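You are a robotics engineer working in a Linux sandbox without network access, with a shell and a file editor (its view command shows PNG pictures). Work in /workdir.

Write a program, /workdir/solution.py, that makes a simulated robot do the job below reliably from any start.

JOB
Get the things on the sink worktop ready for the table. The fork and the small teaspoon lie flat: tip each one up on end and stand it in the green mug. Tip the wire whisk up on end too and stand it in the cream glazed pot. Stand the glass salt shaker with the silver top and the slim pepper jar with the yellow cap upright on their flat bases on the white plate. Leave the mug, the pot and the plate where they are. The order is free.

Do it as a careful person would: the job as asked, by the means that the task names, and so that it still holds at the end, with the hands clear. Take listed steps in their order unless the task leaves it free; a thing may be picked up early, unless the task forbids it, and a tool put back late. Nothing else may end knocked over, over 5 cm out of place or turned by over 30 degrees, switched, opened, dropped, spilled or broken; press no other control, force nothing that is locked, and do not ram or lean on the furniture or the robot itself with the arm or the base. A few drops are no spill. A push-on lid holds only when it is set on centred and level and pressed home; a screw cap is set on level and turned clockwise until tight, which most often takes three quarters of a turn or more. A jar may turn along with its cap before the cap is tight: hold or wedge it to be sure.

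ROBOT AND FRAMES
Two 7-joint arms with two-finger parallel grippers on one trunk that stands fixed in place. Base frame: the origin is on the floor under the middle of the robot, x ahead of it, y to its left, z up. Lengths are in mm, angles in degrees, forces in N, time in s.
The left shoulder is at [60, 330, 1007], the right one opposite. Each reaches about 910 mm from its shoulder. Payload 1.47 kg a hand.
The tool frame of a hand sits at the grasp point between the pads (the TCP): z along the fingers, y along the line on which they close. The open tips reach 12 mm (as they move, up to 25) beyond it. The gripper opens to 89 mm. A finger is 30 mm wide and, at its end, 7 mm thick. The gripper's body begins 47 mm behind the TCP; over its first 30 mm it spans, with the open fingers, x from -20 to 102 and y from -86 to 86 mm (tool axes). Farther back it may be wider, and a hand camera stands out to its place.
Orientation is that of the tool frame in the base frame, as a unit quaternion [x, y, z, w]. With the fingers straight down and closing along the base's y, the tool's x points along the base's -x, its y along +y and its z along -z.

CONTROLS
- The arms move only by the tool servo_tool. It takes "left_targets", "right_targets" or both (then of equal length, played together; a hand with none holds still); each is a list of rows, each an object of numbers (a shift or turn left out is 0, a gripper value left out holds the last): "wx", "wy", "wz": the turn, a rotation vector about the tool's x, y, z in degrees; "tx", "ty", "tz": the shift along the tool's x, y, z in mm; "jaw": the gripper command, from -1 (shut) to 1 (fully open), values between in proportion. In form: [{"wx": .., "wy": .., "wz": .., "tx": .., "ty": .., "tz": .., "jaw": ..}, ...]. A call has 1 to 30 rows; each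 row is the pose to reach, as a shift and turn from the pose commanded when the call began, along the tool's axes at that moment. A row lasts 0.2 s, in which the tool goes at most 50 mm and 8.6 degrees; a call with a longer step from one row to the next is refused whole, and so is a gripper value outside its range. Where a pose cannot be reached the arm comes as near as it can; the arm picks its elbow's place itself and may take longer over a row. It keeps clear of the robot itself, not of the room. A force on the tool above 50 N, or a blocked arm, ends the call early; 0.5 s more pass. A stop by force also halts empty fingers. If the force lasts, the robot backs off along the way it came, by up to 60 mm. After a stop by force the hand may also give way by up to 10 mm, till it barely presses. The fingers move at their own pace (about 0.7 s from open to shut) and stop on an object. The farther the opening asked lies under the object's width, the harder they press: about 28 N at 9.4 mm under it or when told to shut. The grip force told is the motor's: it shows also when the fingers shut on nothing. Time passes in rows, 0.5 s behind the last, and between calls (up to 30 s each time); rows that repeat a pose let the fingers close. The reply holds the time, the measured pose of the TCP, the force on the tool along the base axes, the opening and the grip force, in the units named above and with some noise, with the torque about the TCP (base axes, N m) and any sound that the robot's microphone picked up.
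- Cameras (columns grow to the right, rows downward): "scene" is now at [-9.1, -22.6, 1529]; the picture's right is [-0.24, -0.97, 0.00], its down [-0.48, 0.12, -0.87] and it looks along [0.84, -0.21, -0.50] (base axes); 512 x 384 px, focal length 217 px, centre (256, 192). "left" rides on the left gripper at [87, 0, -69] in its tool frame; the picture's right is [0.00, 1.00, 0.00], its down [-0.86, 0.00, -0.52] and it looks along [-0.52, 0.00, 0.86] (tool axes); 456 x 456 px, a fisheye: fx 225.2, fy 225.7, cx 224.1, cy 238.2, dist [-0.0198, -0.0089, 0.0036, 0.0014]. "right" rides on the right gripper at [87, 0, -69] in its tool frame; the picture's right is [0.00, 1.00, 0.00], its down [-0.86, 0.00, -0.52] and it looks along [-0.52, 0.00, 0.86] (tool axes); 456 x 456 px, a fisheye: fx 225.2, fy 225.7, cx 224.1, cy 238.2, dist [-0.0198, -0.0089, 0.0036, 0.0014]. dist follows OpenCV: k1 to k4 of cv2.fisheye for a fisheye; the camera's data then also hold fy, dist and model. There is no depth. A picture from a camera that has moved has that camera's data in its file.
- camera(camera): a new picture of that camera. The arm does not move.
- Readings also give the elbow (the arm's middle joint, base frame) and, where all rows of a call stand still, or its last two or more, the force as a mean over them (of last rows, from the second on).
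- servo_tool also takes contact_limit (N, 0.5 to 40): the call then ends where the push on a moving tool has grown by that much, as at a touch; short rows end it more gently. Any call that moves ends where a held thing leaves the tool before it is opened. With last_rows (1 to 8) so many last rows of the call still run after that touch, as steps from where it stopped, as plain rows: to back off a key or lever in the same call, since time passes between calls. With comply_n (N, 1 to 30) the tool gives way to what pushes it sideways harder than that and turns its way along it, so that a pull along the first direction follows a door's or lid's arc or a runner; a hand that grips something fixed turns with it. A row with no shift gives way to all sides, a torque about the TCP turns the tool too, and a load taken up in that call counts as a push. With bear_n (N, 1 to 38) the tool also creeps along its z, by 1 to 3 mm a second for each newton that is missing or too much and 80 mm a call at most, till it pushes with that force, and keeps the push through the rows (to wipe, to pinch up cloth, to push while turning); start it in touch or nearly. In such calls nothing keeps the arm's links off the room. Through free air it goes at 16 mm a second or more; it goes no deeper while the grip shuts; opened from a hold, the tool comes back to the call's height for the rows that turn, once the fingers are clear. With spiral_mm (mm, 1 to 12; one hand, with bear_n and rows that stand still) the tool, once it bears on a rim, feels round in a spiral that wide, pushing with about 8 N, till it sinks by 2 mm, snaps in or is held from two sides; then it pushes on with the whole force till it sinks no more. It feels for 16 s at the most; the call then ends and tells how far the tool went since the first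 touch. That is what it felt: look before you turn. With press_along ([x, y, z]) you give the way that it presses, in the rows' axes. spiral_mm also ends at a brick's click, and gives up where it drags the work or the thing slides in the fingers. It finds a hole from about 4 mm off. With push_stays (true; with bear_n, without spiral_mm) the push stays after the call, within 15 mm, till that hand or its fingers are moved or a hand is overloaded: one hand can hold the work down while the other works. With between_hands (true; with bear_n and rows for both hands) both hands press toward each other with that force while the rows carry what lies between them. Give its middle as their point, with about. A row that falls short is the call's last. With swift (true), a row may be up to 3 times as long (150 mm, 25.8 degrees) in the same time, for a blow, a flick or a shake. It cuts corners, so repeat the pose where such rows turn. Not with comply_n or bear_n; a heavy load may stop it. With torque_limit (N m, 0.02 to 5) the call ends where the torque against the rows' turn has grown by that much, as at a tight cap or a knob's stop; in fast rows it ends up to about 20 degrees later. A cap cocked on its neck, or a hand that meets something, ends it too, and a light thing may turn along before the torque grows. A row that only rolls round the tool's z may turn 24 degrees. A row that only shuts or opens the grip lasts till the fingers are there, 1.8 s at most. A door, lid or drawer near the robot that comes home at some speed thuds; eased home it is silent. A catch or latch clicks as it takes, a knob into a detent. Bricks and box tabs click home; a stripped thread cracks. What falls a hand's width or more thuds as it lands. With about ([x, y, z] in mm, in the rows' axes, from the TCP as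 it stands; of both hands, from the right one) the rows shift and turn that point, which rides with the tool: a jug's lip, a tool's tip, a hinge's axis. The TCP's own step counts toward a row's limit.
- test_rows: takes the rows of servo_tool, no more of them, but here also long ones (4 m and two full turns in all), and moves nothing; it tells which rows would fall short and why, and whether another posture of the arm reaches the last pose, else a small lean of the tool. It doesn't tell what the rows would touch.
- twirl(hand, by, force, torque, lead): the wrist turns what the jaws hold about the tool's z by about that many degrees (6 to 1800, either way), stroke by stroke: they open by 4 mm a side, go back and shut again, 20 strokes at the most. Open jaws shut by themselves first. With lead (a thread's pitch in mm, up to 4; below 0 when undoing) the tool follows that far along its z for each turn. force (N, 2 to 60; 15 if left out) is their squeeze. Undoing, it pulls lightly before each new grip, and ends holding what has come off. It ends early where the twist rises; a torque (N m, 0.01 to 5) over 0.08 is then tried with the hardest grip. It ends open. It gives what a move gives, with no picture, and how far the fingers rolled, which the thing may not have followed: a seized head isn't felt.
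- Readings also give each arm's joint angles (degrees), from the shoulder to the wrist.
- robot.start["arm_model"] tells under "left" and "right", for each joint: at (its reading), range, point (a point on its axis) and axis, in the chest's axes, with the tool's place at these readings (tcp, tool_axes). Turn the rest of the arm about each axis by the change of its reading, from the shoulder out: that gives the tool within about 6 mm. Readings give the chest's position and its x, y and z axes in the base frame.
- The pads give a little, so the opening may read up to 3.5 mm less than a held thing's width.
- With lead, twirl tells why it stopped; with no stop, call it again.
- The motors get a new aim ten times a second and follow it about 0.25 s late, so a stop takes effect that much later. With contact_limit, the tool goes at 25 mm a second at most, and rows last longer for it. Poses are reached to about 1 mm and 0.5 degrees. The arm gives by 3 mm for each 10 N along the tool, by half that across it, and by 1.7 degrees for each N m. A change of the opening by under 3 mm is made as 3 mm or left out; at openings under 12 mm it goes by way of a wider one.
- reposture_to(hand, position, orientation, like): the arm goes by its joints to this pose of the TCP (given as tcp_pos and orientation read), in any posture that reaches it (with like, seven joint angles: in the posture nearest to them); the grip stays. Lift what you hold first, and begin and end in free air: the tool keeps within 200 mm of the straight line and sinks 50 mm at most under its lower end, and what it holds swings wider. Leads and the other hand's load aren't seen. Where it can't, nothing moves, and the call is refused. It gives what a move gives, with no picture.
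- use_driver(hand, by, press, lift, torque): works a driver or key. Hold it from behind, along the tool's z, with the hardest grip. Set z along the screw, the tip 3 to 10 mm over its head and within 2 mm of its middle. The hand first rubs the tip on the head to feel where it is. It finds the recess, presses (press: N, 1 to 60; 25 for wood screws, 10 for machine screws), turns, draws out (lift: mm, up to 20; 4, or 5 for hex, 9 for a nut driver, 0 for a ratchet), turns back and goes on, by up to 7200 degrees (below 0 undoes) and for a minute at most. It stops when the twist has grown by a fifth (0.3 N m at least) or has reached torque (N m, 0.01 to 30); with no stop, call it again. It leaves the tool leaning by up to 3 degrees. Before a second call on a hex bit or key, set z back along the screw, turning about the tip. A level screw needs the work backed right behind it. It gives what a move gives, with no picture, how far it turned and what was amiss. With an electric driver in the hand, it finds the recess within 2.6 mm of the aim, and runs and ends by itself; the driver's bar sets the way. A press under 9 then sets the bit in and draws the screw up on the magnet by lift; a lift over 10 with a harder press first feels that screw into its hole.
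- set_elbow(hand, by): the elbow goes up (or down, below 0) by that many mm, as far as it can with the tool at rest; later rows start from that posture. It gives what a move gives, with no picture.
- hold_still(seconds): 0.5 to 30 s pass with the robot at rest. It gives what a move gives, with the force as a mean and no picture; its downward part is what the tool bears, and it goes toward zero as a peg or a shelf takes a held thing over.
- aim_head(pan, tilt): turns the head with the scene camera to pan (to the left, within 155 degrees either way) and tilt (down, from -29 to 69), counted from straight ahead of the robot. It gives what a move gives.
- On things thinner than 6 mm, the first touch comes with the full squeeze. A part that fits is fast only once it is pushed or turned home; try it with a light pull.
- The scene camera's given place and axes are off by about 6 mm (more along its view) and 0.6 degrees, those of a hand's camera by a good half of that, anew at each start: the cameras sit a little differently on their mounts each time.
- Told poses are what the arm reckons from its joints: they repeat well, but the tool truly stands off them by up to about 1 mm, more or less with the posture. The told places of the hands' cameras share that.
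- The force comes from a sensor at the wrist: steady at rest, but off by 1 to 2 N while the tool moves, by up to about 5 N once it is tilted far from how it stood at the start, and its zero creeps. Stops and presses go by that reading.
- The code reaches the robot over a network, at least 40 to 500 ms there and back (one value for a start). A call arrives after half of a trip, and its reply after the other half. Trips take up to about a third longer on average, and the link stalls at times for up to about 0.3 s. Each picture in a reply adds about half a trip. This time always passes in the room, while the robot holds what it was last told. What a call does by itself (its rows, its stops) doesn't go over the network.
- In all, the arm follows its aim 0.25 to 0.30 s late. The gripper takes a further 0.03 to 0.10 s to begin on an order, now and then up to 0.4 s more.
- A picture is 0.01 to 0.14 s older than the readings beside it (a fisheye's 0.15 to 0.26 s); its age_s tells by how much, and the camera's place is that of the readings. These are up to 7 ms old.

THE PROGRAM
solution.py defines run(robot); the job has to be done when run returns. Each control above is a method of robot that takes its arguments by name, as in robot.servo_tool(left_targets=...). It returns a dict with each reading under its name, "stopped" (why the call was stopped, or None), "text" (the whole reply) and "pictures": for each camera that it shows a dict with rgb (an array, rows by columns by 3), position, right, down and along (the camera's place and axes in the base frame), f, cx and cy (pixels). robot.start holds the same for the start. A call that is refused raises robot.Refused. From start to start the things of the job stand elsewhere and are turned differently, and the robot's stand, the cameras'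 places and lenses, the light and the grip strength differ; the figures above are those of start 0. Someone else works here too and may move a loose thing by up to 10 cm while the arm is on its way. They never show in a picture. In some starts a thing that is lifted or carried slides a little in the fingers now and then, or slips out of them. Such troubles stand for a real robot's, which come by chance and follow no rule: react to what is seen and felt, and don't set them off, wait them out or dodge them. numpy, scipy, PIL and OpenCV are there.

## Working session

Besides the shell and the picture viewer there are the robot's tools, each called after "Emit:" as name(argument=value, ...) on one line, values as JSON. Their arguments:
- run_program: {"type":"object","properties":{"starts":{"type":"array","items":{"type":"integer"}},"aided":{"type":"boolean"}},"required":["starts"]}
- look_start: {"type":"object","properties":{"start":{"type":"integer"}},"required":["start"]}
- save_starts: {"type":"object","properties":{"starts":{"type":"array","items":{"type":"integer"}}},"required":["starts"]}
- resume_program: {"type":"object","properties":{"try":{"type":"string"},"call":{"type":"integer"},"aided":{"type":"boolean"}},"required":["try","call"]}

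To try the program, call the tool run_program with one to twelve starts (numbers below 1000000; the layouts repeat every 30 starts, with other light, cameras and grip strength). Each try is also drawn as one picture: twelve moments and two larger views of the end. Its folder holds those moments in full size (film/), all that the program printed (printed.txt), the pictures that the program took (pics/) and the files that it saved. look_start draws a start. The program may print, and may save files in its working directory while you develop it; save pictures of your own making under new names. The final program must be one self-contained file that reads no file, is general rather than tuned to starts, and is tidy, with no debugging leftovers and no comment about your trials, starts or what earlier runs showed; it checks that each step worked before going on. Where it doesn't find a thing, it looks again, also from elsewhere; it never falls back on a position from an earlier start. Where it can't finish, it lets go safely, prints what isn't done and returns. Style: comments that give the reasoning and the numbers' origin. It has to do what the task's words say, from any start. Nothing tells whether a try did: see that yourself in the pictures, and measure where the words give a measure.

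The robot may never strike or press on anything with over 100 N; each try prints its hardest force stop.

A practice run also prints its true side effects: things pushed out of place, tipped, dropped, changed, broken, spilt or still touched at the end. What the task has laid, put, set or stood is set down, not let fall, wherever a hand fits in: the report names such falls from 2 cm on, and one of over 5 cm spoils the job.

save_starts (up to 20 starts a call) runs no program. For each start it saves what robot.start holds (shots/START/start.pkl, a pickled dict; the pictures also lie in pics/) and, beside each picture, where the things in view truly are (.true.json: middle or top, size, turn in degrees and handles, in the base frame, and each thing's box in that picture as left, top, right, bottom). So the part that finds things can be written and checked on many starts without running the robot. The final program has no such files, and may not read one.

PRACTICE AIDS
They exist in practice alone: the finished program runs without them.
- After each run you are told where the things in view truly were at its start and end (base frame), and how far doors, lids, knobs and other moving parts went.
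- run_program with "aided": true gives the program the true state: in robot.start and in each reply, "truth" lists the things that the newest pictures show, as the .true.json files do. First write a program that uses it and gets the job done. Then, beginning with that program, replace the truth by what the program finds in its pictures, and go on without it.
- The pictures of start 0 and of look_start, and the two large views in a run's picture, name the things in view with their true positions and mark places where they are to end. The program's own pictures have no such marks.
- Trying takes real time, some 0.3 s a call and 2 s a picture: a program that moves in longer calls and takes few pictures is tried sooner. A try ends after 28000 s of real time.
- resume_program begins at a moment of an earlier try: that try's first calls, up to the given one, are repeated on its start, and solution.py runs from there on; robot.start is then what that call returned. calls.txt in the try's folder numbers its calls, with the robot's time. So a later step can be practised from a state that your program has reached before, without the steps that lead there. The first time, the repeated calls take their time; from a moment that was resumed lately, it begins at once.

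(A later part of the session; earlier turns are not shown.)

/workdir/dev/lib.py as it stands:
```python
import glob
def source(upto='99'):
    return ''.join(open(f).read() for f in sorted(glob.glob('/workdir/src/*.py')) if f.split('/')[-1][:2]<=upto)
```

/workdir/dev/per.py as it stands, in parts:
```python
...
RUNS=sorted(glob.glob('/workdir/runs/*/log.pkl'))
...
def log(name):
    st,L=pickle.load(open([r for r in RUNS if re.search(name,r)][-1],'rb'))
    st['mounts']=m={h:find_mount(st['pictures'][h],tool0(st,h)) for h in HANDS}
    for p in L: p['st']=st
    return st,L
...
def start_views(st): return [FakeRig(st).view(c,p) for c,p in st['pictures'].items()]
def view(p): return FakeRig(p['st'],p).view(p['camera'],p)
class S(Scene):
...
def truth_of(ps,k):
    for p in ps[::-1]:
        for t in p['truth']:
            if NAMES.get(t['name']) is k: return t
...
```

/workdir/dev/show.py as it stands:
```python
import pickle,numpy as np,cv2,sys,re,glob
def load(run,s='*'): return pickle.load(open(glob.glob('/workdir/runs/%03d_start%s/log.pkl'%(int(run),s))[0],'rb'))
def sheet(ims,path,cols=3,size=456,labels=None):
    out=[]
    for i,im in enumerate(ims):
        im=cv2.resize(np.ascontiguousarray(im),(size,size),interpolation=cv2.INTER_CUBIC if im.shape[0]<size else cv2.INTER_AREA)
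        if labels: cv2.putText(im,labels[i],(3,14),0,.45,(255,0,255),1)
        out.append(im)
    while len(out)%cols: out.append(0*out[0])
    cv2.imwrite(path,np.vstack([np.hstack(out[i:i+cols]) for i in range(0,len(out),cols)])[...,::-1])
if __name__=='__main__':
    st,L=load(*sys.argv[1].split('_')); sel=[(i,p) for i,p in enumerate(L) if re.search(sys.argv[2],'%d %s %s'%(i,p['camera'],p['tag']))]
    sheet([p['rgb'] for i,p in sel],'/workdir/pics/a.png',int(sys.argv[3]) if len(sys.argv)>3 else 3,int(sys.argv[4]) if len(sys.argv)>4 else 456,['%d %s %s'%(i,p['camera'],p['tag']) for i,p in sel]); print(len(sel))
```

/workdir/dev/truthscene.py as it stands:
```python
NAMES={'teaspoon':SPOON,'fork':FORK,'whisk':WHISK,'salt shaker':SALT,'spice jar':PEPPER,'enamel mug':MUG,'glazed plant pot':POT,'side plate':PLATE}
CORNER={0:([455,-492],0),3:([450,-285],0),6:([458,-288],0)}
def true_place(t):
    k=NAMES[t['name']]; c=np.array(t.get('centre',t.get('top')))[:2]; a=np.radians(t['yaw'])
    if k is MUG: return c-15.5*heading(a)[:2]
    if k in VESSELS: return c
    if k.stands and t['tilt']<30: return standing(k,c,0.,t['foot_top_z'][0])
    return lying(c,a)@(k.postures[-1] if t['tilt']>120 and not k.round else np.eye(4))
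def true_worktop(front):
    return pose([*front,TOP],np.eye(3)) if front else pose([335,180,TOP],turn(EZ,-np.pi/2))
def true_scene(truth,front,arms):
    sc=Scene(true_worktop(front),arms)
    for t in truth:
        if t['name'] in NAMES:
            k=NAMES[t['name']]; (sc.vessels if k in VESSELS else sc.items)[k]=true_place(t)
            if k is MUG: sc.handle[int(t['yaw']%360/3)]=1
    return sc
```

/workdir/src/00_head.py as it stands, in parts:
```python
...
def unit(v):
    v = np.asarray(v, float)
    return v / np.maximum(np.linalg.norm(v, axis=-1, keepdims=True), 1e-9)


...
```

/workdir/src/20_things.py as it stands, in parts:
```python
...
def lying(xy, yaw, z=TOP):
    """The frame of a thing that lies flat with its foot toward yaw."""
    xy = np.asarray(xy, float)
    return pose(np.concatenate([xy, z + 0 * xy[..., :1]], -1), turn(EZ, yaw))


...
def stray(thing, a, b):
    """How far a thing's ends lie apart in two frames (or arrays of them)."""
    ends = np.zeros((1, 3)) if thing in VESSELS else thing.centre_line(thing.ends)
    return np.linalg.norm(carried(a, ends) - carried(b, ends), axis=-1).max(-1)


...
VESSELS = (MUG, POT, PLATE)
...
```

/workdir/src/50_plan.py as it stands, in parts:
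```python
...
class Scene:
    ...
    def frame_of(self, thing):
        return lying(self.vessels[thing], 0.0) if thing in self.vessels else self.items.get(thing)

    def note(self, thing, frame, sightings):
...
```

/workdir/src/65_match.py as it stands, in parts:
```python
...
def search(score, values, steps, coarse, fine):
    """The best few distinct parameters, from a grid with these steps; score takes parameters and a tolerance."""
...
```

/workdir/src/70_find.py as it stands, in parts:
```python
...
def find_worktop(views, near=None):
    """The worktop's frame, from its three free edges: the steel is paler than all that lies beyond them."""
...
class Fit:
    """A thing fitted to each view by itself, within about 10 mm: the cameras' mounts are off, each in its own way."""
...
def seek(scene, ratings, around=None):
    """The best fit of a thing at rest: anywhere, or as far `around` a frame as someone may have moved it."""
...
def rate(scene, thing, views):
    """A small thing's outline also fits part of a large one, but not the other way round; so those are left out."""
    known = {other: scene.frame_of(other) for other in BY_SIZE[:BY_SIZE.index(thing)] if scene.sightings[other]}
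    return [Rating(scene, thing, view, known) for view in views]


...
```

View /workdir/pics/a.png

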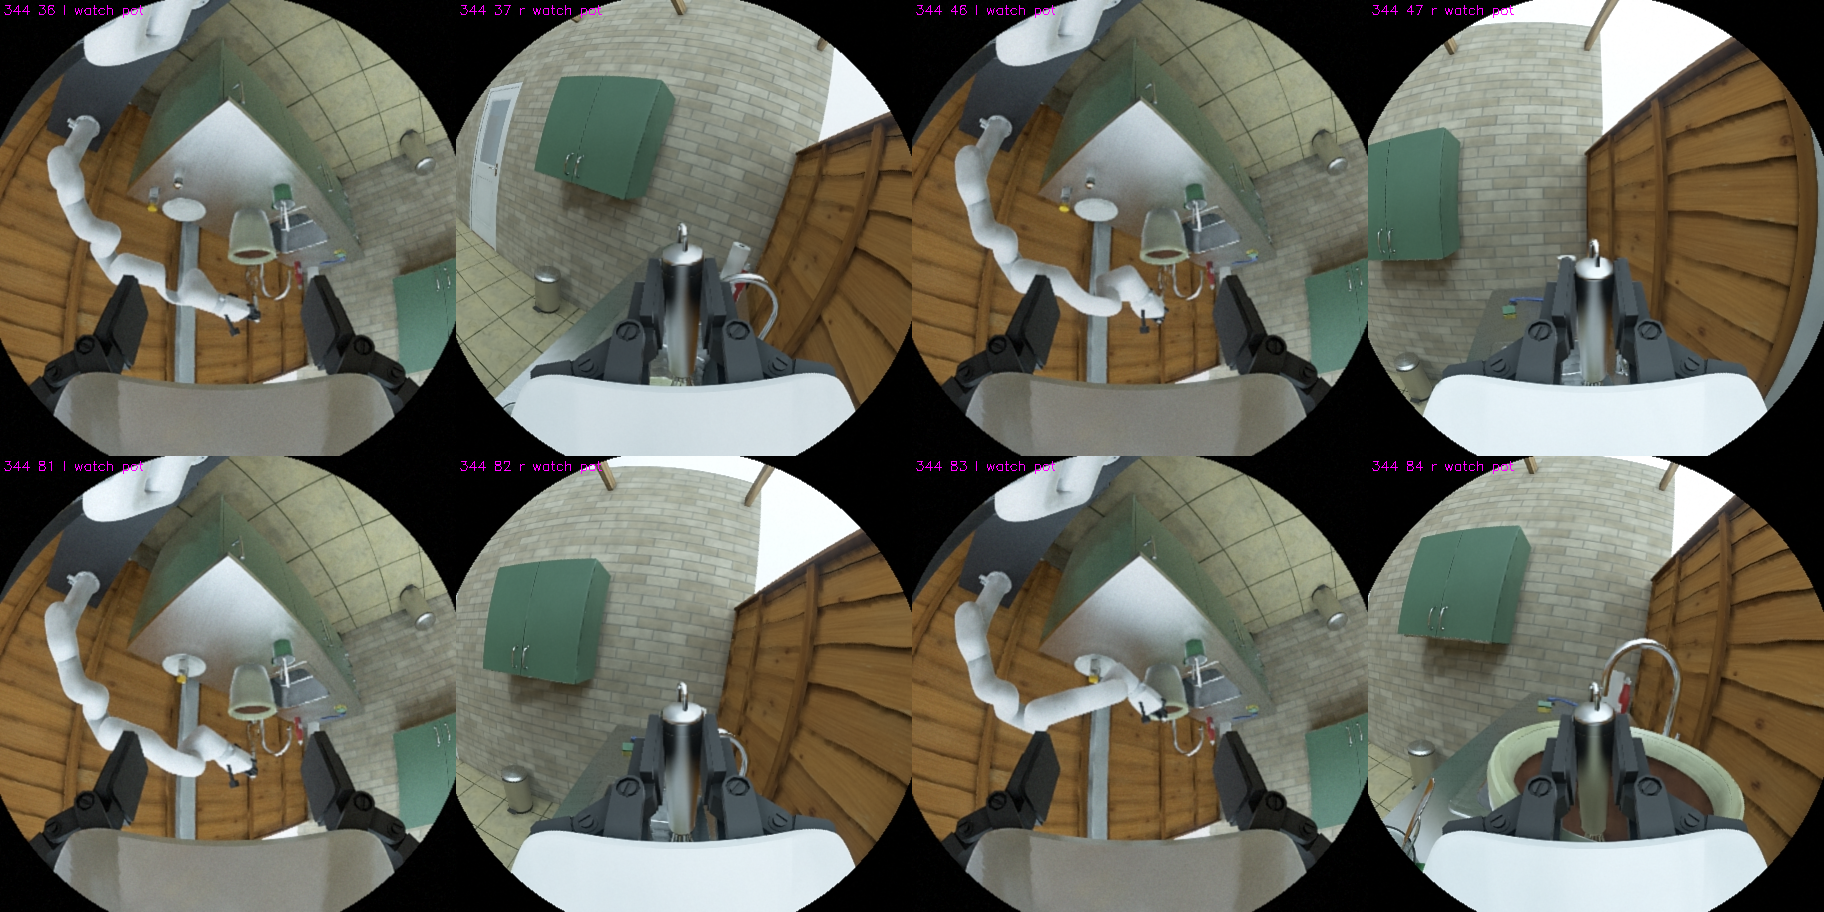

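```bash
cd /workdir/dev; export OMP_NUM_THREADS=1; cat per.py; ls; cat > t_moves.py <<'E'
import pickle,glob,numpy as np
for r in sorted(glob.glob('/workdir/runs/*/log.pkl')):
    st,L=pickle.load(open(r,'rb'))
    last={}
    for i,p in enumerate(L):
        for t in p['truth']:
            n=t['name']; c=np.array(t['centre'],float)
            if n in last and n in('enamel mug','glazed plant pot') or n in last and 'plate' in n:
                d=np.linalg.norm(c-last[n])
                if d>8: print(r.split('/')[-2],i,p['tag'],n,d.round())
            last[n]=c
E
python3 t_moves.py; ls ../runs/*/log.pkl | wc -l
```

```text
import lib,pickle,glob,re,time,sys
from show import sheet
exec(lib.source('79')); exec(open('/workdir/dev/truthscene.py').read())
RUNS=sorted(glob.glob('/workdir/runs/*/log.pkl'))
def tool0(st,h): return pose(st[h+'_tcp_pos'],Rotation.from_quat(st[h+'_orientation']).as_matrix())
def log(name):
    st,L=pickle.load(open([r for r in RUNS if re.search(name,r)][-1],'rb'))
    st['mounts']=m={h:find_mount(st['pictures'][h],tool0(st,h)) for h in HANDS}
    for p in L: p['st']=st
    return st,L
class FakeRig(Rig):
    def __init__(s,st,p=None):
        s.now=dict(st); s.arms={h:Arm(st,h) for h in HANDS}; s.mounts=st['mounts']
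        if p: s.joints=p['joints'].get; s.tool=p['tools'].get; s.width=p['widths'].get
def start_views(st): return [FakeRig(st).view(c,p) for c,p in st['pictures'].items()]
def view(p): return FakeRig(p['st'],p).view(p['camera'],p)
class S(Scene):
    def __init__(s,w): s.worktop=w; s.vessels={}; s.items={}; s.sightings=dict.fromkeys(BY_SIZE,0); s.placed=set(); s.handled=set(); s.handle=np.zeros(120)
np.set_printoptions(precision=2,suppress=True,linewidth=150)
def front(st):
    T={t['name']:t for t in st['truth']}
    pot=T['glazed plant pot']['centre']
    return ([455,-492] if pot[1]<150 else [452,-286]) if pot[1]>0 else None
def truth_of(ps,k):
    for p in ps[::-1]:
        for t in p['truth']:
            if NAMES.get(t['name']) is k: return t
def params(k,t):
    tr=true_place(t)
    if k in VESSELS: return tr,(lambda v:lying(v,0.)),np.array([1.,1])
    if k.stands: return foot_of(k,tr)[:2],(lambda v:standing(k,v,0.,t['foot_top_z'][0])),np.array([1.,1])
    return np.r_[tr[:2,3],np.arctan2(tr[1,0],tr[0,0])],(lambda v:lying(v[:,:2],v[:,2])),np.array([1,1,.012])
def crop(v,outline,frame,size=300,mode='both',dots=True):
    pts,j=outline.rows(5); w,sh=outline.trace(pts,np.float32(frame[None]),np.float32(v.eye)); uv=v.project(w[0][sh[0]])
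    c=(uv.min(0)+uv.max(0))/2; h=np.ptp(uv,axis=0).max()/2*1.15+8; k=size/2/h
    M=np.array([[k,0,size/2-k*c[0]],[0,k,size/2-k*c[1]]])
    a=cv2.warpAffine(np.clip(v.rgb,0,255).astype('u1'),M,(size,size),flags=cv2.INTER_CUBIC)
    b=cv2.warpAffine(np.dstack([(255-255*v.edges.max(-1)-30*~v.free).astype('u1')]*3),M,(size,size),flags=cv2.INTER_NEAREST)
    for q in (uv-c)*k+size/2:
        cv2.circle(b,tuple(q.round().astype(int).tolist()),1,(255,0,0),-1)
        if mode=='rgb': cv2.circle(a,tuple(q.round().astype(int).tolist()),1,(255,0,0),-1)
    return [a] if mode=='rgb' else [a,b]

def mean(v,k,fr,tol=2.,free=None):
    e,s,w=match(v,v.free if free is None else free,OUTLINES[k],fr,tol); return e/np.maximum(w,1),s/np.maximum(w,1),w
avg.py
bad0.pkl
bad1.pkl
base0.py
build.py
c_fing.py
c_fing2.py
c_fing3.py
c_fit.py
c_obs.py
cam.py
carve.py
common.py
e1.py
e2.py
e3.py
e4.py
e5.py
ed.py
exp_pinch.py
exp_rep.py
exp_shapes.py
eyes_truth.py
guard.py
hull.pkl
hullview.py
kin.py
learn.py
lg.sh
lib.py
logger.py
mischief.py
mounts.pkl
mugs.pkl
mv.pkl
o0
o1
obs.pkl
per.py
r_sep.py
rect.py
rep.pkl
sep0.pkl
sep1.pkl
sh2.py
show.py
shp.py
sph.py
t_bad.py
t_case.py
t_conf.py
t_crop.py
t_dbg.py
t_drop.py
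t_drop2.py
t_edge.py
t_far.py
t_grip.py
t_handle.py
t_handle2.py
t_in.py
t_in2.py
t_mask.py
t_mem.py
t_mouth.py
t_moved.py
t_over.py
t_over2.py
t_park.py
t_plan.py
t_pot.py
t_relay.py
t_relay2.py
t_rep.py
t_second.py
t_sep.py
t_top.py
t_ves.py
t_watch.py
t_wq.py
t_x.py
track.py
truthscene.py
v1.py
v_bad.py
v_sep.py
wall.py
68Traceback (most recent call last):
  File "/workdir/dev/t_moves.py", line 7, in <module>
    n=t['name']; c=np.array(t['centre'],float)
                            ~^^^^^^^^^^
KeyError: 'centre'
```

```bash
cd /workdir/dev; export OMP_NUM_THREADS=1; sed -i "s/n=t\['name'\]; c=np.array(t\['centre'\],float)/n=t['name']; c=np.array(t.get('centre',[0,0,0]),float)/" t_moves.py; python3 t_moves.py; cat t_watch.py t_moved.py; cat ../src/40_rig.py
```

```text
009_start1 0 survey side plate 1150.0
009_start1 1 survey side plate 1150.0
009_start1 1 survey side plate 1150.0
009_start1 2 survey side plate 1150.0
009_start1 2 survey side plate 1150.0
009_start1 3 survey side plate 1150.0
009_start1 3 survey side plate 1150.0
009_start1 4 close teaspoon side plate 1150.0
009_start1 4 close teaspoon side plate 1150.0
009_start1 5 hover teaspoon side plate 1150.0
009_start1 5 hover teaspoon side plate 1150.0
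009_start1 6 lifted teaspoon side plate 1150.0
009_start1 6 lifted teaspoon side plate 1150.0
009_start1 7 lifted teaspoon side plate 1150.0
009_start1 7 lifted teaspoon side plate 1150.0
009_start1 8  side plate 1150.0
009_start1 8  side plate 1150.0
009_start1 9 close teaspoon side plate 1150.0
009_start1 10 hover teaspoon side plate 1150.0
009_start1 11 lifted teaspoon side plate 1150.0
009_start1 11 lifted teaspoon side plate 1150.0
009_start1 12 lifted teaspoon side plate 1150.0
009_start1 12 lifted teaspoon side plate 1150.0
009_start1 13  side plate 1150.0
009_start1 13  side plate 1150.0
009_start1 14 close teaspoon side plate 1150.0
009_start1 15 hover teaspoon side plate 1150.0
009_start1 16 lifted teaspoon side plate 1150.0
009_start1 16 lifted teaspoon side plate 1150.0
009_start1 17 lifted teaspoon side plate 1150.0
009_start1 17 lifted teaspoon side plate 1150.0
009_start1 18  side plate 1150.0
009_start1 18  side plate 1150.0
009_start1 19 close fork side plate 1150.0
009_start1 19 close fork side plate 1150.0
009_start1 20 hover fork side plate 1150.0
009_start1 20 hover fork side plate 1150.0
009_start1 21 lifted fork side plate 1150.0
009_start1 21 lifted fork side plate 1150.0
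009_start1 22 lifted fork side plate 1150.0
009_start1 22 lifted fork side plate 1150.0
009_start1 23 above fork side plate 1150.0
009_start1 25 down fork side plate 1150.0
009_start1 26 down fork side plate 1150.0
009_start1 26 down fork side plate 1150.0
009_start1 27 open fork side plate 1150.0
009_start1 27 open fork side plate 1150.0
009_start1 28 open fork side plate 1150.0
009_start1 28 open fork side plate 1150.0
009_start1 29 away fork side plate 1150.0
009_start1 29 away fork side plate 1150.0
009_start1 30 away fork side plate 1150.0
009_start1 30 away fork side plate 1150.0
009_start1 31 check fork side plate 1150.0
009_start1 31 check fork side plate 1150.0
009_start1 32 close whisk side plate 1150.0
009_start1 32 close whisk side plate 1150.0
009_start1 33 hover whisk side plate 1150.0
009_start1 33 hover whisk side plate 1150.0
009_start1 34 lifted whisk side plate 1150.0
009_start1 34 lifted whisk side plate 1150.0
009_start1 35 lifted whisk side plate 1150.0
009_start1 35 lifted whisk side plate 1150.0
009_start1 37 above whisk side plate 1150.0
009_start1 38 down whisk side plate 1150.0
009_start1 39 down whisk side plate 1150.0
009_start1 39 down whisk side plate 1150.0
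009_start1 40 open whisk side plate 1150.0
009_start1 40 open whisk side plate 1150.0
009_start1 41 open whisk side plate 1150.0
009_start1 41 open whisk side plate 1150.0
009_start1 42 away whisk side plate 1150.0
009_start1 42 away whisk side plate 1150.0
009_start1 43 away whisk side plate 1150.0
009_start1 43 away whisk side plate 1150.0
009_start1 44 check whisk side plate 1150.0
009_start1 44 check whisk side plate 1150.0
009_start1 45 close salt shaker side plate 1150.0
009_start1 45 close salt shaker side plate 1150.0
009_start1 46 hover salt shaker side plate 1150.0
009_start1 46 hover salt shaker side plate 1150.0
009_start1 47 lifted salt shaker side plate 1150.0
009_start1 47 lifted salt shaker side plate 1150.0
009_start1 48 lifted salt shaker side plate 1150.0
009_start1 48 lifted salt shaker side plate 1150.0
009_start1 49 above salt shaker side plate 1150.0
009_start1 49 above salt shaker side plate 1150.0
009_start1 50 above salt shaker side plate 1150.0
009_start1 50 above salt shaker side plate 1150.0
009_start1 51 down salt shaker side plate 1150.0
009_start1 51 down salt shaker side plate 1150.0
009_start1 52 down salt shaker side plate 1150.0
009_start1 52 down salt shaker side plate 1150.0
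009_start1 53 open salt shaker side plate 1150.0
009_start1 53 open salt shaker side plate 1150.0
009_start1 54 open salt shaker side plate 1150.0
009_start1 54 open salt shaker side plate 1150.0
009_start1 55 away salt shaker side plate 1150.0
009_start1 55 away salt shaker side plate 1150.0
009_start1 56 away salt shaker side plate 1150.0
009_start1 56 away salt shaker side plate 1150.0
009_start1 57 check salt shaker side plate 1150.0
009_start1 57 check salt shaker side plate 1150.0
009_start1 58 close pepper jar side plate 1150.0
009_start1 58 close pepper jar side plate 1150.0
009_start1 59 hover pepper jar side plate 1150.0
009_start1 59 hover pepper jar side plate 1150.0
009_start1 60 lifted pepper jar side plate 1150.0
009_start1 60 lifted pepper jar side plate 1150.0
009_start1 61 lifted pepper jar side plate 1150.0
009_start1 61 lifted pepper jar side plate 1150.0
009_start1 62 above pepper jar side plate 1150.0
009_start1 62 above pepper jar side plate 1150.0
009_start1 70 check pepper jar side plate 1150.0
009_start1 70 check pepper jar side plate 1150.0
009_start1 71 end side plate 1150.0
013_start0 1 survey side plate 1324.0
013_start0 2 survey side plate 1324.0
013_start0 2 survey side plate 1324.0
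013_start0 3 survey side plate 1324.0
013_start0 3 survey side plate 1324.0
013_start0 4 close teaspoon side plate 1324.0
013_start0 5 hover teaspoon side plate 1324.0
013_start0 6 lifted teaspoon side plate 1324.0
013_start0 6 lifted teaspoon side plate 1324.0
013_start0 7 lifted teaspoon side plate 1324.0
013_start0 7 lifted teaspoon side plate 1324.0
013_start0 8 above teaspoon side plate 1324.0
013_start0 11 close fork side plate 1324.0
013_start0 12 hover fork side plate 1324.0
013_start0 12 hover fork side plate 1324.0
013_start0 13 lifted fork side plate 1324.0
013_start0 13 lifted fork side plate 1324.0
013_start0 14 lifted fork side plate 1324.0
013_start0 14 lifted fork side plate 1324.0
013_start0 15  side plate 1324.0
013_start0 18 lifted fork side plate 1324.0
013_start0 19 lifted fork side plate 1324.0
013_start0 19 lifted fork side plate 1324.0
013_start0 21 above fork side plate 1324.0
013_start0 23 close whisk side plate 1324.0
013_start0 24 hover whisk side plate 1324.0
013_start0 24 hover whisk side plate 1324.0
013_start0 25 close whisk side plate 1324.0
013_start0 25 close whisk side plate 1324.0
013_start0 26 hover whisk side plate 1324.0
013_start0 26 hover whisk side plate 1324.0
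013_start0 27 lifted whisk side plate 1324.0
013_start0 27 lifted whisk side plate 1324.0
013_start0 31 check whisk glazed plant pot 13.0
013_start0 32 close salt shaker side plate 1324.0
013_start0 32 close salt shaker side plate 1324.0
013_start0 33 hover salt shaker side plate 1324.0
013_start0 33 hover salt shaker side plate 1324.0
013_start0 34 lifted salt shaker side plate 1324.0
013_start0 34 lifted salt shaker side plate 1324.0
013_start0 35 lifted salt shaker side plate 1324.0
013_start0 35 lifted salt shaker side plate 1324.0
013_start0 37 above salt shaker side plate 1324.0
013_start0 37 above salt shaker side plate 1324.0
013_start0 38 check salt shaker side plate 1324.0
013_start0 38 check salt shaker side plate 1324.0
013_start0 39 close pepper jar side plate 1324.0
013_start0 39 close pepper jar side plate 1324.0
013_start0 40 hover pepper jar side plate 1324.0
013_start0 40 hover pepper jar side plate 1324.0
013_start0 41 lifted pepper jar side plate 1324.0
013_start0 41 lifted pepper jar side plate 1324.0
013_start0 42 lifted pepper jar side plate 1324.0
013_start0 42 lifted pepper jar side plate 1324.0
013_start0 43 above pepper jar side plate 1324.0
013_start0 43 above pepper jar side plate 1324.0
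013_start0 44 above pepper jar side plate 1324.0
013_start0 44 above pepper jar side plate 1324.0
013_start0 45 check pepper jar side plate 1324.0
013_start0 45 check pepper jar side plate 1324.0
013_start0 46 end side plate 1324.0
013_start13 0 survey side plate 1148.0
013_start13 1 survey side plate 1148.0
013_start13 1 survey side plate 1148.0
013_start13 2 survey side plate 1148.0
013_start13 2 survey side plate 1148.0
013_start13 3 survey side plate 1148.0
013_start13 3 survey side plate 1148.0
013_start13 4 close teaspoon side plate 1148.0
013_start13 4 close teaspoon side plate 1148.0
013_start13 5 hover teaspoon side plate 1148.0
013_start13 5 hover teaspoon side plate 1148.0
013_start13 6 lifted teaspoon side plate 1148.0
013_start13 6 lifted teaspoon side plate 1148.0
013_start13 7 lifted teaspoon side plate 1148.0
013_start13 7 lifted teaspoon side plate 1148.0
013_start13 8 above teaspoon side plate 1148.0
013_start13 8 above teaspoon side plate 1148.0
013_start13 9 above teaspoon side plate 1148.0
013_start13 9 above teaspoon side plate 1148.0
013_start13 10 check teaspoon side plate 1148.0
013_start13 10 check teaspoon side plate 1148.0
013_start13 11 close fork side plate 1148.0
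013_start13 11 close fork side plate 1148.0
013_start13 12 hover fork side plate 1148.0
013_start13 12 hover fork side plate 1148.0
013_start13 13 lifted fork side plate 1148.0
013_start13 13 lifted fork side plate 1148.0
013_start13 14 lifted fork side plate 1148.0
013_start13 14 lifted fork side plate 1148.0
013_start13 15 above fork side plate 1148.0
013_start13 15 above fork side plate 1148.0
013_start13 16 above fork side plate 1148.0
013_start13 16 above fork side plate 1148.0
013_start13 17 check fork side plate 1148.0
013_start13 17 check fork side plate 1148.0
013_start13 18 close whisk side plate 1148.0
013_start13 18 close whisk side plate 1148.0
013_start13 19 hover whisk side plate 1148.0
013_start13 19 hover whisk side plate 1148.0
013_start13 20 lifted whisk side plate 1148.0
013_start13 20 lifted whisk side plate 1148.0
013_start13 21 lifted whisk side plate 1148.0
013_start13 21 lifted whisk side plate 1148.0
013_start13 22 above whisk side plate 1148.0
013_start13 22 above whisk side plate 1148.0
013_start13 23 above whisk side plate 1148.0
013_start13 23 above whisk side plate 1148.0
013_start13 24 close whisk side plate 1148.0
013_start13 24 close whisk side plate 1148.0
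013_start13 25 hover whisk side plate 1148.0
013_start13 25 hover whisk side plate 1148.0
013_start13 26 lifted whisk side plate 1148.0
013_start13 26 lifted whisk side plate 1148.0
013_start13 27 lifted whisk side plate 1148.0
013_start13 27 lifted whisk side plate 1148.0
013_start13 28 above whisk side plate 1148.0
013_start13 30 check whisk side plate 1148.0
013_start13 31 close salt shaker side plate 1148.0
013_start13 31 close salt shaker side plate 1148.0
013_start13 32 hover salt shaker side plate 1148.0
013_start13 32 hover salt shaker side plate 1148.0
013_start13 33 lifted salt shaker side plate 1148.0
013_start13 33 lifted salt shaker side plate 1148.0
013_start13 34 lifted salt shaker side plate 1148.0
013_start13 34 lifted salt shaker side plate 1148.0
013_start13 35 above salt shaker side plate 1148.0
013_start13 35 above salt shaker side plate 1148.0
013_start13 36 above salt shaker side plate 1148.0
013_start13 36 above salt shaker side plate 1148.0
013_start13 37 check salt shaker side plate 1148.0
013_start13 37 check salt shaker side plate 1148.0
013_start13 38 close pepper jar side plate 1148.0
013_start13 38 close pepper jar side plate 1148.0
013_start13 39 hover pepper jar side plate 1148.0
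013_start13 39 hover pepper jar side plate 1148.0
013_start13 40 lifted pepper jar side plate 1148.0
013_start13 40 lifted pepper jar side plate 1148.0
013_start13 41 lifted pepper jar side plate 1148.0
013_start13 41 lifted pepper jar side plate 1148.0
013_start13 42 above pepper jar side plate 1148.0
013_start13 42 above pepper jar side plate 1148.0
013_start13 43 above pepper jar side plate 1148.0
013_start13 43 above pepper jar side plate 1148.0
013_start13 44 check pepper jar side plate 1148.0
013_start13 44 check pepper jar side plate 1148.0
013_start13 45 end side plate 1148.0
013_start4 2 survey side plate 1133.0
013_start4 3 survey side plate 1133.0
013_start4 3 survey side plate 1133.0
013_start4 4 close teaspoon side plate 1133.0
013_start4 8  side plate 1133.0
013_start4 9 close teaspoon side plate 1133.0
013_start4 9 close teaspoon side plate 1133.0
013_start4 10 close teaspoon side plate 1133.0
013_start4 10 close teaspoon side plate 1133.0
013_start4 11 close teaspoon side plate 1133.0
013_start4 11 close teaspoon side plate 1133.0
013_start4 12 close fork side plate 1133.0
013_start4 12 close fork side plate 1133.0
013_start4 13 hover fork side plate 1133.0
013_start4 13 hover fork side plate 1133.0
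013_start4 14 lifted fork side plate 1133.0
013_start4 14 lifted fork side plate 1133.0
013_start4 15 lifted fork side plate 1133.0
013_start4 15 lifted fork side plate 1133.0
013_start4 16  side plate 1133.0
013_start4 16  side plate 1133.0
013_start4 17 close fork side plate 1133.0
013_start4 17 close fork side plate 1133.0
013_start4 18 hover fork side plate 1133.0
013_start4 18 hover fork side plate 1133.0
013_start4 19 lifted fork side plate 1133.0
013_start4 19 lifted fork side plate 1133.0
013_start4 20 lifted fork side plate 1133.0
013_start4 20 lifted fork side plate 1133.0
013_start4 21 above fork side plate 1133.0
013_start4 23 check fork side plate 1133.0
013_start4 24 close whisk side plate 1133.0
013_start4 24 close whisk side plate 1133.0
013_start4 25 hover whisk side plate 1133.0
013_start4 25 hover whisk side plate 1133.0
013_start4 26 lifted whisk side plate 1133.0
013_start4 26 lifted whisk side plate 1133.0
013_start4 27 lifted whisk side plate 1133.0
013_start4 27 lifted whisk side plate 1133.0
013_start4 28 above whisk side plate 1133.0
013_start4 30 check whisk side plate 1133.0
013_start4 31 close salt shaker side plate 1133.0
013_start4 31 close salt shaker side plate 1133.0
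013_start4 32 hover salt shaker side plate 1133.0
013_start4 32 hover salt shaker side plate 1133.0
013_start4 33 lifted salt shaker side plate 1133.0
013_start4 33 lifted salt shaker side plate 1133.0
013_start4 34 lifted salt shaker side plate 1133.0
013_start4 34 lifted salt shaker side plate 1133.0
013_start4 35 above salt shaker side plate 1133.0
013_start4 35 above salt shaker side plate 1133.0
013_start4 36 above salt shaker side plate 1133.0
013_start4 36 above salt shaker side plate 1133.0
013_start4 37 check salt shaker side plate 1133.0
013_start4 37 check salt shaker side plate 1133.0
013_start4 38 close pepper jar side plate 1133.0
013_start4 38 close pepper jar side plate 1133.0
013_start4 39 hover pepper jar side plate 1133.0
013_start4 39 hover pepper jar side plate 1133.0
013_start4 40 lifted pepper jar side plate 1133.0
013_start4 40 lifted pepper jar side plate 1133.0
013_start4 41 lifted pepper jar side plate 1133.0
013_start4 41 lifted pepper jar side plate 1133.0
013_start4 42 above pepper jar side plate 1133.0
013_start4 42 above pepper jar side plate 1133.0
< truncated lines 329-8348 >
...ate side plate 1110.0
027_start348 61 hover pepper jar side plate 1110.0
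027_start348 61 hover pepper jar side plate 1110.0
027_start348 62 before pepper jar side plate 1110.0
027_start348 62 before pepper jar side plate 1110.0
027_start348 63 before pepper jar side plate 1110.0
027_start348 63 before pepper jar side plate 1110.0
027_start348 64 before pepper jar side plate 1110.0
027_start348 64 before pepper jar side plate 1110.0
027_start348 65 above pepper jar side plate 1110.0
027_start348 65 above pepper jar side plate 1110.0
027_start348 66 watch plate side plate 1110.0
027_start348 66 watch plate side plate 1110.0
027_start348 67 watch plate side plate 1110.0
027_start348 67 watch plate side plate 1110.0
027_start348 68 watch plate side plate 1110.0
027_start348 68 watch plate side plate 1110.0
027_start348 69 watch plate side plate 1110.0
027_start348 69 watch plate side plate 1110.0
027_start348 70 close pepper jar side plate 1110.0
027_start348 70 close pepper jar side plate 1110.0
027_start348 71 close pepper jar side plate 1110.0
027_start348 71 close pepper jar side plate 1110.0
027_start348 72 close salt shaker side plate 1110.0
027_start348 72 close salt shaker side plate 1110.0
027_start349 0 survey side plate 1119.0
027_start349 1 survey side plate 1119.0
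027_start349 1 survey side plate 1119.0
027_start349 2 survey side plate 1119.0
027_start349 2 survey side plate 1119.0
027_start349 3 survey side plate 1119.0
027_start349 3 survey side plate 1119.0
027_start349 4 close pot side plate 1119.0
027_start349 4 close pot side plate 1119.0
027_start349 5 close mug side plate 1119.0
027_start349 5 close mug side plate 1119.0
027_start349 6 close plate side plate 1119.0
027_start349 6 close plate side plate 1119.0
027_start349 7 close pepper jar side plate 1119.0
027_start349 7 close pepper jar side plate 1119.0
027_start349 8 close whisk side plate 1119.0
027_start349 8 close whisk side plate 1119.0
027_start349 9 close salt shaker side plate 1119.0
027_start349 9 close salt shaker side plate 1119.0
027_start349 10 close fork side plate 1119.0
027_start349 10 close fork side plate 1119.0
027_start349 11 close teaspoon side plate 1119.0
027_start349 11 close teaspoon side plate 1119.0
027_start349 12 close mug side plate 1119.0
027_start349 13 hover teaspoon side plate 1119.0
027_start349 14 before teaspoon side plate 1119.0
027_start349 14 before teaspoon side plate 1119.0
027_start349 15 above teaspoon side plate 1119.0
027_start349 15 above teaspoon side plate 1119.0
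027_start349 16 watch mug side plate 1119.0
027_start349 16 watch mug side plate 1119.0
027_start349 17 watch mug side plate 1119.0
027_start349 17 watch mug side plate 1119.0
027_start349 18 watch mug side plate 1119.0
027_start349 18 watch mug side plate 1119.0
027_start349 19 watch mug side plate 1119.0
027_start349 19 watch mug side plate 1119.0
027_start349 20 check teaspoon side plate 1119.0
027_start349 20 check teaspoon side plate 1119.0
027_start349 21 check teaspoon side plate 1119.0
027_start349 21 check teaspoon side plate 1119.0
027_start349 22 close mug side plate 1119.0
027_start349 22 close mug side plate 1119.0
027_start349 23 hover fork side plate 1119.0
027_start349 23 hover fork side plate 1119.0
027_start349 24 before fork side plate 1119.0
027_start349 24 before fork side plate 1119.0
027_start349 25 above fork side plate 1119.0
027_start349 25 above fork side plate 1119.0
027_start349 26 watch mug side plate 1119.0
027_start349 26 watch mug side plate 1119.0
027_start349 27 watch mug side plate 1119.0
027_start349 27 watch mug side plate 1119.0
027_start349 28 watch mug side plate 1119.0
027_start349 28 watch mug side plate 1119.0
027_start349 29 watch mug side plate 1119.0
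027_start349 29 watch mug side plate 1119.0
027_start349 30 check fork side plate 1119.0
027_start349 31 check fork side plate 1119.0
027_start349 32 close pot side plate 1119.0
027_start349 32 close pot side plate 1119.0
027_start349 33 hover whisk side plate 1119.0
027_start349 33 hover whisk side plate 1119.0
027_start349 34 before whisk side plate 1119.0
027_start349 34 before whisk side plate 1119.0
027_start349 35 above whisk side plate 1119.0
027_start349 38 watch pot side plate 1119.0
027_start349 39 watch pot side plate 1119.0
027_start349 39 watch pot side plate 1119.0
027_start349 40 check whisk side plate 1119.0
027_start349 40 check whisk side plate 1119.0
027_start349 41 check whisk side plate 1119.0
027_start349 41 check whisk side plate 1119.0
027_start349 42 close plate side plate 1119.0
027_start349 42 close plate side plate 1119.0
027_start349 43 hover salt shaker side plate 1119.0
027_start349 43 hover salt shaker side plate 1119.0
027_start349 44 before salt shaker side plate 1119.0
027_start349 44 before salt shaker side plate 1119.0
027_start349 45 before salt shaker side plate 1119.0
027_start349 45 before salt shaker side plate 1119.0
027_start349 46 before salt shaker side plate 1119.0
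027_start349 46 before salt shaker side plate 1119.0
027_start349 47 above salt shaker side plate 1119.0
027_start349 47 above salt shaker side plate 1119.0
027_start349 48 watch plate side plate 1119.0
027_start349 48 watch plate side plate 1119.0
027_start349 49 watch plate side plate 1119.0
027_start349 49 watch plate side plate 1119.0
027_start349 50 watch plate side plate 1119.0
027_start349 50 watch plate side plate 1119.0
027_start349 51 watch plate side plate 1119.0
027_start349 51 watch plate side plate 1119.0
027_start349 52 close salt shaker side plate 1119.0
027_start349 52 close salt shaker side plate 1119.0
027_start349 53 close salt shaker side plate 1119.0
027_start349 53 close salt shaker side plate 1119.0
027_start349 54 close plate side plate 1119.0
027_start349 54 close plate side plate 1119.0
027_start349 55 hover pepper jar side plate 1119.0
027_start349 55 hover pepper jar side plate 1119.0
027_start349 56 before pepper jar side plate 1119.0
027_start349 56 before pepper jar side plate 1119.0
027_start349 57 before pepper jar side plate 1119.0
027_start349 57 before pepper jar side plate 1119.0
027_start349 58 before pepper jar side plate 1119.0
027_start349 58 before pepper jar side plate 1119.0
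027_start349 59 above pepper jar side plate 1119.0
027_start349 59 above pepper jar side plate 1119.0
027_start349 60 watch plate side plate 1119.0
027_start349 60 watch plate side plate 1119.0
027_start349 61 watch plate side plate 1119.0
027_start349 61 watch plate side plate 1119.0
027_start349 62 watch plate side plate 1119.0
027_start349 62 watch plate side plate 1119.0
027_start349 63 watch plate side plate 1119.0
027_start349 63 watch plate side plate 1119.0
027_start349 64 close pepper jar side plate 1119.0
027_start349 64 close pepper jar side plate 1119.0
027_start349 65 close pepper jar side plate 1119.0
027_start349 65 close pepper jar side plate 1119.0
027_start349 66 close salt shaker side plate 1119.0
027_start349 66 close salt shaker side plate 1119.0
from per import *
ims=[];lab=[]
for r in RUNS:
    if not re.search('023_',r): continue
    st,L=log(r); n=0
    for i,p in enumerate(L):
        if p['tag']=='watch mug' and n<4:
            n+=1
            t=truth_of(L[:i+1],MUG); fr=lying(true_place(t),0.); v=view(p)
            if n>2 and p['widths'][p['camera']]<50: continue
            uv=v.project(fr[:3,3]+[0,0,40]); h=45 if p['widths'][p['camera']]>50 else 150; k=200/2/h
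            M=np.array([[k,0,100-k*uv[0]],[0,k,100-k*uv[1]]])
            a=cv2.warpAffine(np.clip(v.rgb*(0.6+0.4*v.free[...,None]),0,255).astype('u1'),M,(200,200),flags=cv2.INTER_CUBIC)
            ims.append(a); lab.append('%s %d %s'%(r[-11:-8],i,p['camera'][0]))
sheet(ims,'/workdir/pics/a.png',9,200,lab)
from per import *
import per
rng=np.random.default_rng(0); rows=[]
for r in RUNS:
    if not re.search('02[23]_',r): continue
    st,L=log(r); w=find_worktop(start_views(st))[0]; w=find_worktop([view(p) for p in L[:4]],w)[0]; n=0
    for i,p in enumerate(L[:-1]):
        if p['tag'].startswith('watch') and p['tag']!='watch ' and p['camera']=='left':
            k={v.name:v for v in VESSELS}[p['tag'][6:]]; n+=1
            if k is not MUG: continue
            sc=S(w)
            for o in VESSELS: sc.note(o,lying(true_place(truth_of(L[:i+1],o)),0.),2)
            vs=[view(p),view(L[i+1])]; tr=sc.frame_of(k); R=rate(sc,k,vs)
            print(max(green_lead(v,tr[None,:3,3])[0] for v in vs).round(2),end=" ")
            for gk in (0,1.2,2.5) if k is MUG else (0,):
                per.GK=gk; fit=seek(sc,R,tr); 
                for d in (0,30,40,60,90):
                  for _ in range(1 if d==0 else 2):
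                    fr=shifted(tr,d*heading(rng.uniform(0,7))); stay=Fit(sc,R,fr)
                    rows.append((VESSELS.index(k),gk,d,stay.total,fit.total,stray(k,fit.frame,fr),stray(k,fit.frame,tr),fit.seen,stay.seen))
pickle.dump(np.array(rows),open('mv.pkl','wb'))
R=np.array(rows)
for k,gk in ((0,0),(0,1.2),(0,2.5)):
  for d in (0,30,40,60,90):
    m=R[(R[:,0]==k)&(R[:,1]==gk)&(R[:,2]==d)]; P=lambda x:np.percentile(x,[0,5,25,50,95,100])
    print(k,gk,d,len(m),'lead',P(m[:,4]-m[:,3]),'ratio',P(m[:,3]/m[:,4])[[3,4,5]],*(('fit',P(m[:,4])[:4],'err',P(m[:,6])[3:].round()) if d==0 else ()))
# --------------------------------------------------------------------------- driving the robot

# With joint 6 bent backward, reposture_to may take another posture than it is asked for.
# It is therefore aimed only at postures with joint 6 above this; the servo does the rest.
WRIST_BENT = np.radians(10)


class Setback(Exception):
    """A step did not go as planned; the job looks again and tries anew."""


class Rig:
    """The robot's controls, with poses as 4x4 matrices and the last readings at hand."""

    def __init__(self, robot):
        self.robot = robot
        self.now = dict(robot.start)
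        self.arms = {hand: Arm(robot.start, hand) for hand in HANDS}
        self.mounts = {hand: find_mount(robot.start["pictures"][hand], self.tool(hand)) for hand in HANDS}

    def _note(self, reply):
        self.now.update(reply)
        return reply["stopped"]

    def joints(self, hand):
        return np.radians(self.now[hand + "_joint angles"])

    def tool(self, hand):
        return pose(self.now[hand + "_tcp_pos"], Rotation.from_quat(self.now[hand + "_orientation"]).as_matrix())

    def width(self, hand):
        return self.now[hand + "_grip_width"]

    def force(self, hand):
        return np.array(self.now[hand + "_contact_force"])

    def rest(self, seconds=0.5):
        self._note(self.robot.hold_still(seconds=seconds))

    def jaws(self, hand, width):
        """Sets the opening; 0 shuts with the full grip. Repeated rows let the fingers settle."""
        row = {"jaw": float(np.clip(2 * width / OPEN - 1, -1, 1))}
        return self._note(self.robot.servo_tool(**{hand + "_targets": [row] * 3}))

    def glide(self, hand, tools, step=20.0, touch=None):
        """Moves the tool through poses at `step` mm a row; with `touch` (N) it ends at a contact.

        Returns why it stopped early, or None.
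        """
        limit = {} if touch is None else {"contact_limit": touch}
        poses = as_rows([self.tool(hand), *tools], step)
        # 24 rows turn by less than half a turn, so a row's rotation vector is never in doubt.
        for part in np.array_split(poses, (len(poses) + 23) // 24):
            moves = np.linalg.inv(self.tool(hand)) @ part
            rows = np.c_[moves[:, :3, 3], Rotation.from_matrix(moves[:, :3, :3]).as_rotvec(degrees=True)]
            rows = [dict(zip(("tx", "ty", "tz", "wx", "wy", "wz"), row)) for row in rows.tolist()]
            stopped = self._note(self.robot.servo_tool(**{hand + "_targets": rows}, **limit))
            if stopped:
                return stopped
            off, turned = gap_between(self.tool(hand), part[-1])
            if off > 8 or turned > 4:
                return "the arm fell short"
        return None

    def line(self, hand, goal, step=20.0, touch=None):
        return self.glide(hand, [goal], step, touch)

    def swing(self, hand, goal, splits=2):
        """Moves straight in joint space; a move that the robot refuses is tried in halves."""
        tool = self.arms[hand].forward(goal)
        try:
            stopped = self._note(self.robot.reposture_to(
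                hand=hand, position=tool[:3, 3].tolist(), like=np.degrees(goal).tolist(),
                orientation=Rotation.from_matrix(tool[:3, :3]).as_quat().tolist()))
        except self.robot.Refused as refusal:
            if splits == 0:
                raise Setback(f"the {hand} arm refused a move: {refusal}")
            self.swing(hand, (self.joints(hand) + goal) / 2, splits - 1)
            return self.swing(hand, goal, splits - 1)
        if stopped:
            raise Setback(stopped)
        # With the upper arm upright, joints 1 and 3 may trade some 20 degrees without moving the elbow.
        if np.abs(self.joints(hand) - goal).max() > np.radians(25):
            raise Setback(f"the {hand} arm took another posture than was asked")

    def travel(self, hand, body, way):
        """Follows a route in legs so short that the robot has no cause to seek a way of its own."""
        t = np.linspace(0, 1, 9)[:, None]
        for a, b in zip(way[:-1], way[1:]):
            for legs in range(1, 6):
                stops = a + np.linspace(0, 1, legs + 1)[:, None] * (b - a)
                tools = body.arm.forward(stops[:-1, None] + t * (b - a) / legs)
                tcp = tools[..., :3, 3]
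                astray = np.linalg.norm(tcp - (tcp[:, :1] + t * (tcp[:, -1:] - tcp[:, :1])), axis=-1).max()
                sunk = (np.minimum(tcp[:, 0, 2], tcp[:, -1, 2]) - tcp[..., 2].min(1)).max()
                if astray < 100 and sunk < 25:     # half of what reposture_to allows itself
                    break
            for stop, leg in zip(stops[1:], tools):
                if stop[5] > WRIST_BENT or body.can_follow(self.joints(hand), *leg[1:]) is None:
                    self.swing(hand, stop)
                elif stopped := self.glide(hand, leg[1:], step=40):
                    raise Setback(stopped)

    def view(self, camera, picture=None):
        """The given picture or a new one, for which the arm first rests: a hand's is a quarter of a second old."""
        if picture is None:
            self.rest()
            picture = self.robot.camera(camera=camera)["pictures"][camera]
        view = View(picture, carried(self.tool(camera), self.mounts[camera][None])[0] if camera in HANDS else None)
        for hand in HANDS:
            if hand == camera:
                view.hide_gripper(self.tool(hand), self.width(hand))
            else:
                centres, tool = self.arms[hand].balls(self.joints(hand))
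                balls = hand_balls(self.width(hand))
                view.hide_balls(np.vstack([centres, carried(tool, balls[:, :3])]), np.r_[ARM_BALLS[:, 4], balls[:, 3]] + 5)
        return view
```

```bash
cd /workdir/dev; export OMP_NUM_THREADS=1; python3 t_moves.py | awk '$NF<500' | head -20; cat > t_apart.py <<'E'
from per import *
rows=[]
for r in RUNS:
    if not re.search('02[3-7]_',r): continue
    st,L=log(r)
    if not L or not L[0]['truth']: continue
    w=find_worktop(start_views(st))[0]; w=find_worktop([view(p) for p in L[:4]],w)[0]; seen=set()
    for i,p in enumerate(L[:-1]):
        if p['tag'].startswith('watch') and p['tag']!='watch ' and p['camera']=='left':
            k={v.name:v for v in VESSELS}[p['tag'][6:]]
            if k in seen: continue
            seen.add(k)
            sc=S(w)
            for o in VESSELS: sc.note(o,lying(true_place(truth_of(L[:i+1],o)),0.),2)
            vs=[view(p),view(L[i+1])]; tr=sc.frame_of(k); R=rate(sc,k,vs)
            fit=seek(sc,R,tr); stay=Fit(sc,R,tr)
            ap=min(np.linalg.norm(unit(fit.frame[:3,3]-v.eye)-unit(tr[:3,3]-v.eye)) for v in vs)
            rows.append((VESSELS.index(k),stray(k,fit.frame,tr),np.degrees(ap),stay.total,fit.total))
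R=np.array(rows)
for k in range(3):
    m=R[R[:,0]==k]; print(VESSELS[k].name,len(m)); print(m[np.argsort(-m[:,1])[:7],1:])
E
python3 t_apart.py
```

```text
013_start0 31 check whisk glazed plant pot 13.0
018_start116 23 check fork enamel mug 11.0
020_start300 4 close pot glazed plant pot 62.0
020_start307 32 close plate glazed plant pot 30.0
020_start311 29 check whisk glazed plant pot 45.0
023_start311 5 close mug glazed plant pot 77.0
023_start316 2 survey glazed plant pot 87.0
026_start334 4 close pot glazed plant pot 67.0
026_start335 4 close pot glazed plant pot 76.0
026_start336 42 sweep teaspoon glazed plant pot 94.0
027_start333 5 close mug glazed plant pot 64.0
027_start333 30 above fork glazed plant pot 12.0
027_start347 4 close pot glazed plant pot 64.0
mug 38
[[23.37  0.81  0.01  0.1 ]
 [22.32  0.85  0.04  0.11]
 [21.8   0.77  0.01  0.06]
 [18.79  0.6   0.07  0.07]
 [17.69  0.85  0.03  0.11]
 [17.43  0.5   0.06  0.07]
 [16.93  0.67  0.08  0.08]]
pot 37
[[29.63  0.75  0.12  0.19]
 [23.78  0.58  0.19  0.23]
 [22.73  0.6   0.25  0.28]
 [21.7   0.53  0.14  0.18]
 [21.44  0.58  0.19  0.3 ]
 [18.72  0.81  0.18  0.24]
 [17.27  0.47  0.22  0.22]]
plate 39
[[3.66 0.11 0.06 0.07]
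 [2.93 0.11 0.11 0.11]
 [2.8  0.12 0.65 0.65]
 [2.74 0.13 0.63 0.63]
 [2.57 0.16 0.56 0.56]
 [2.22 0.11 0.38 0.39]
 [2.03 0.08 0.58 0.59]]
```

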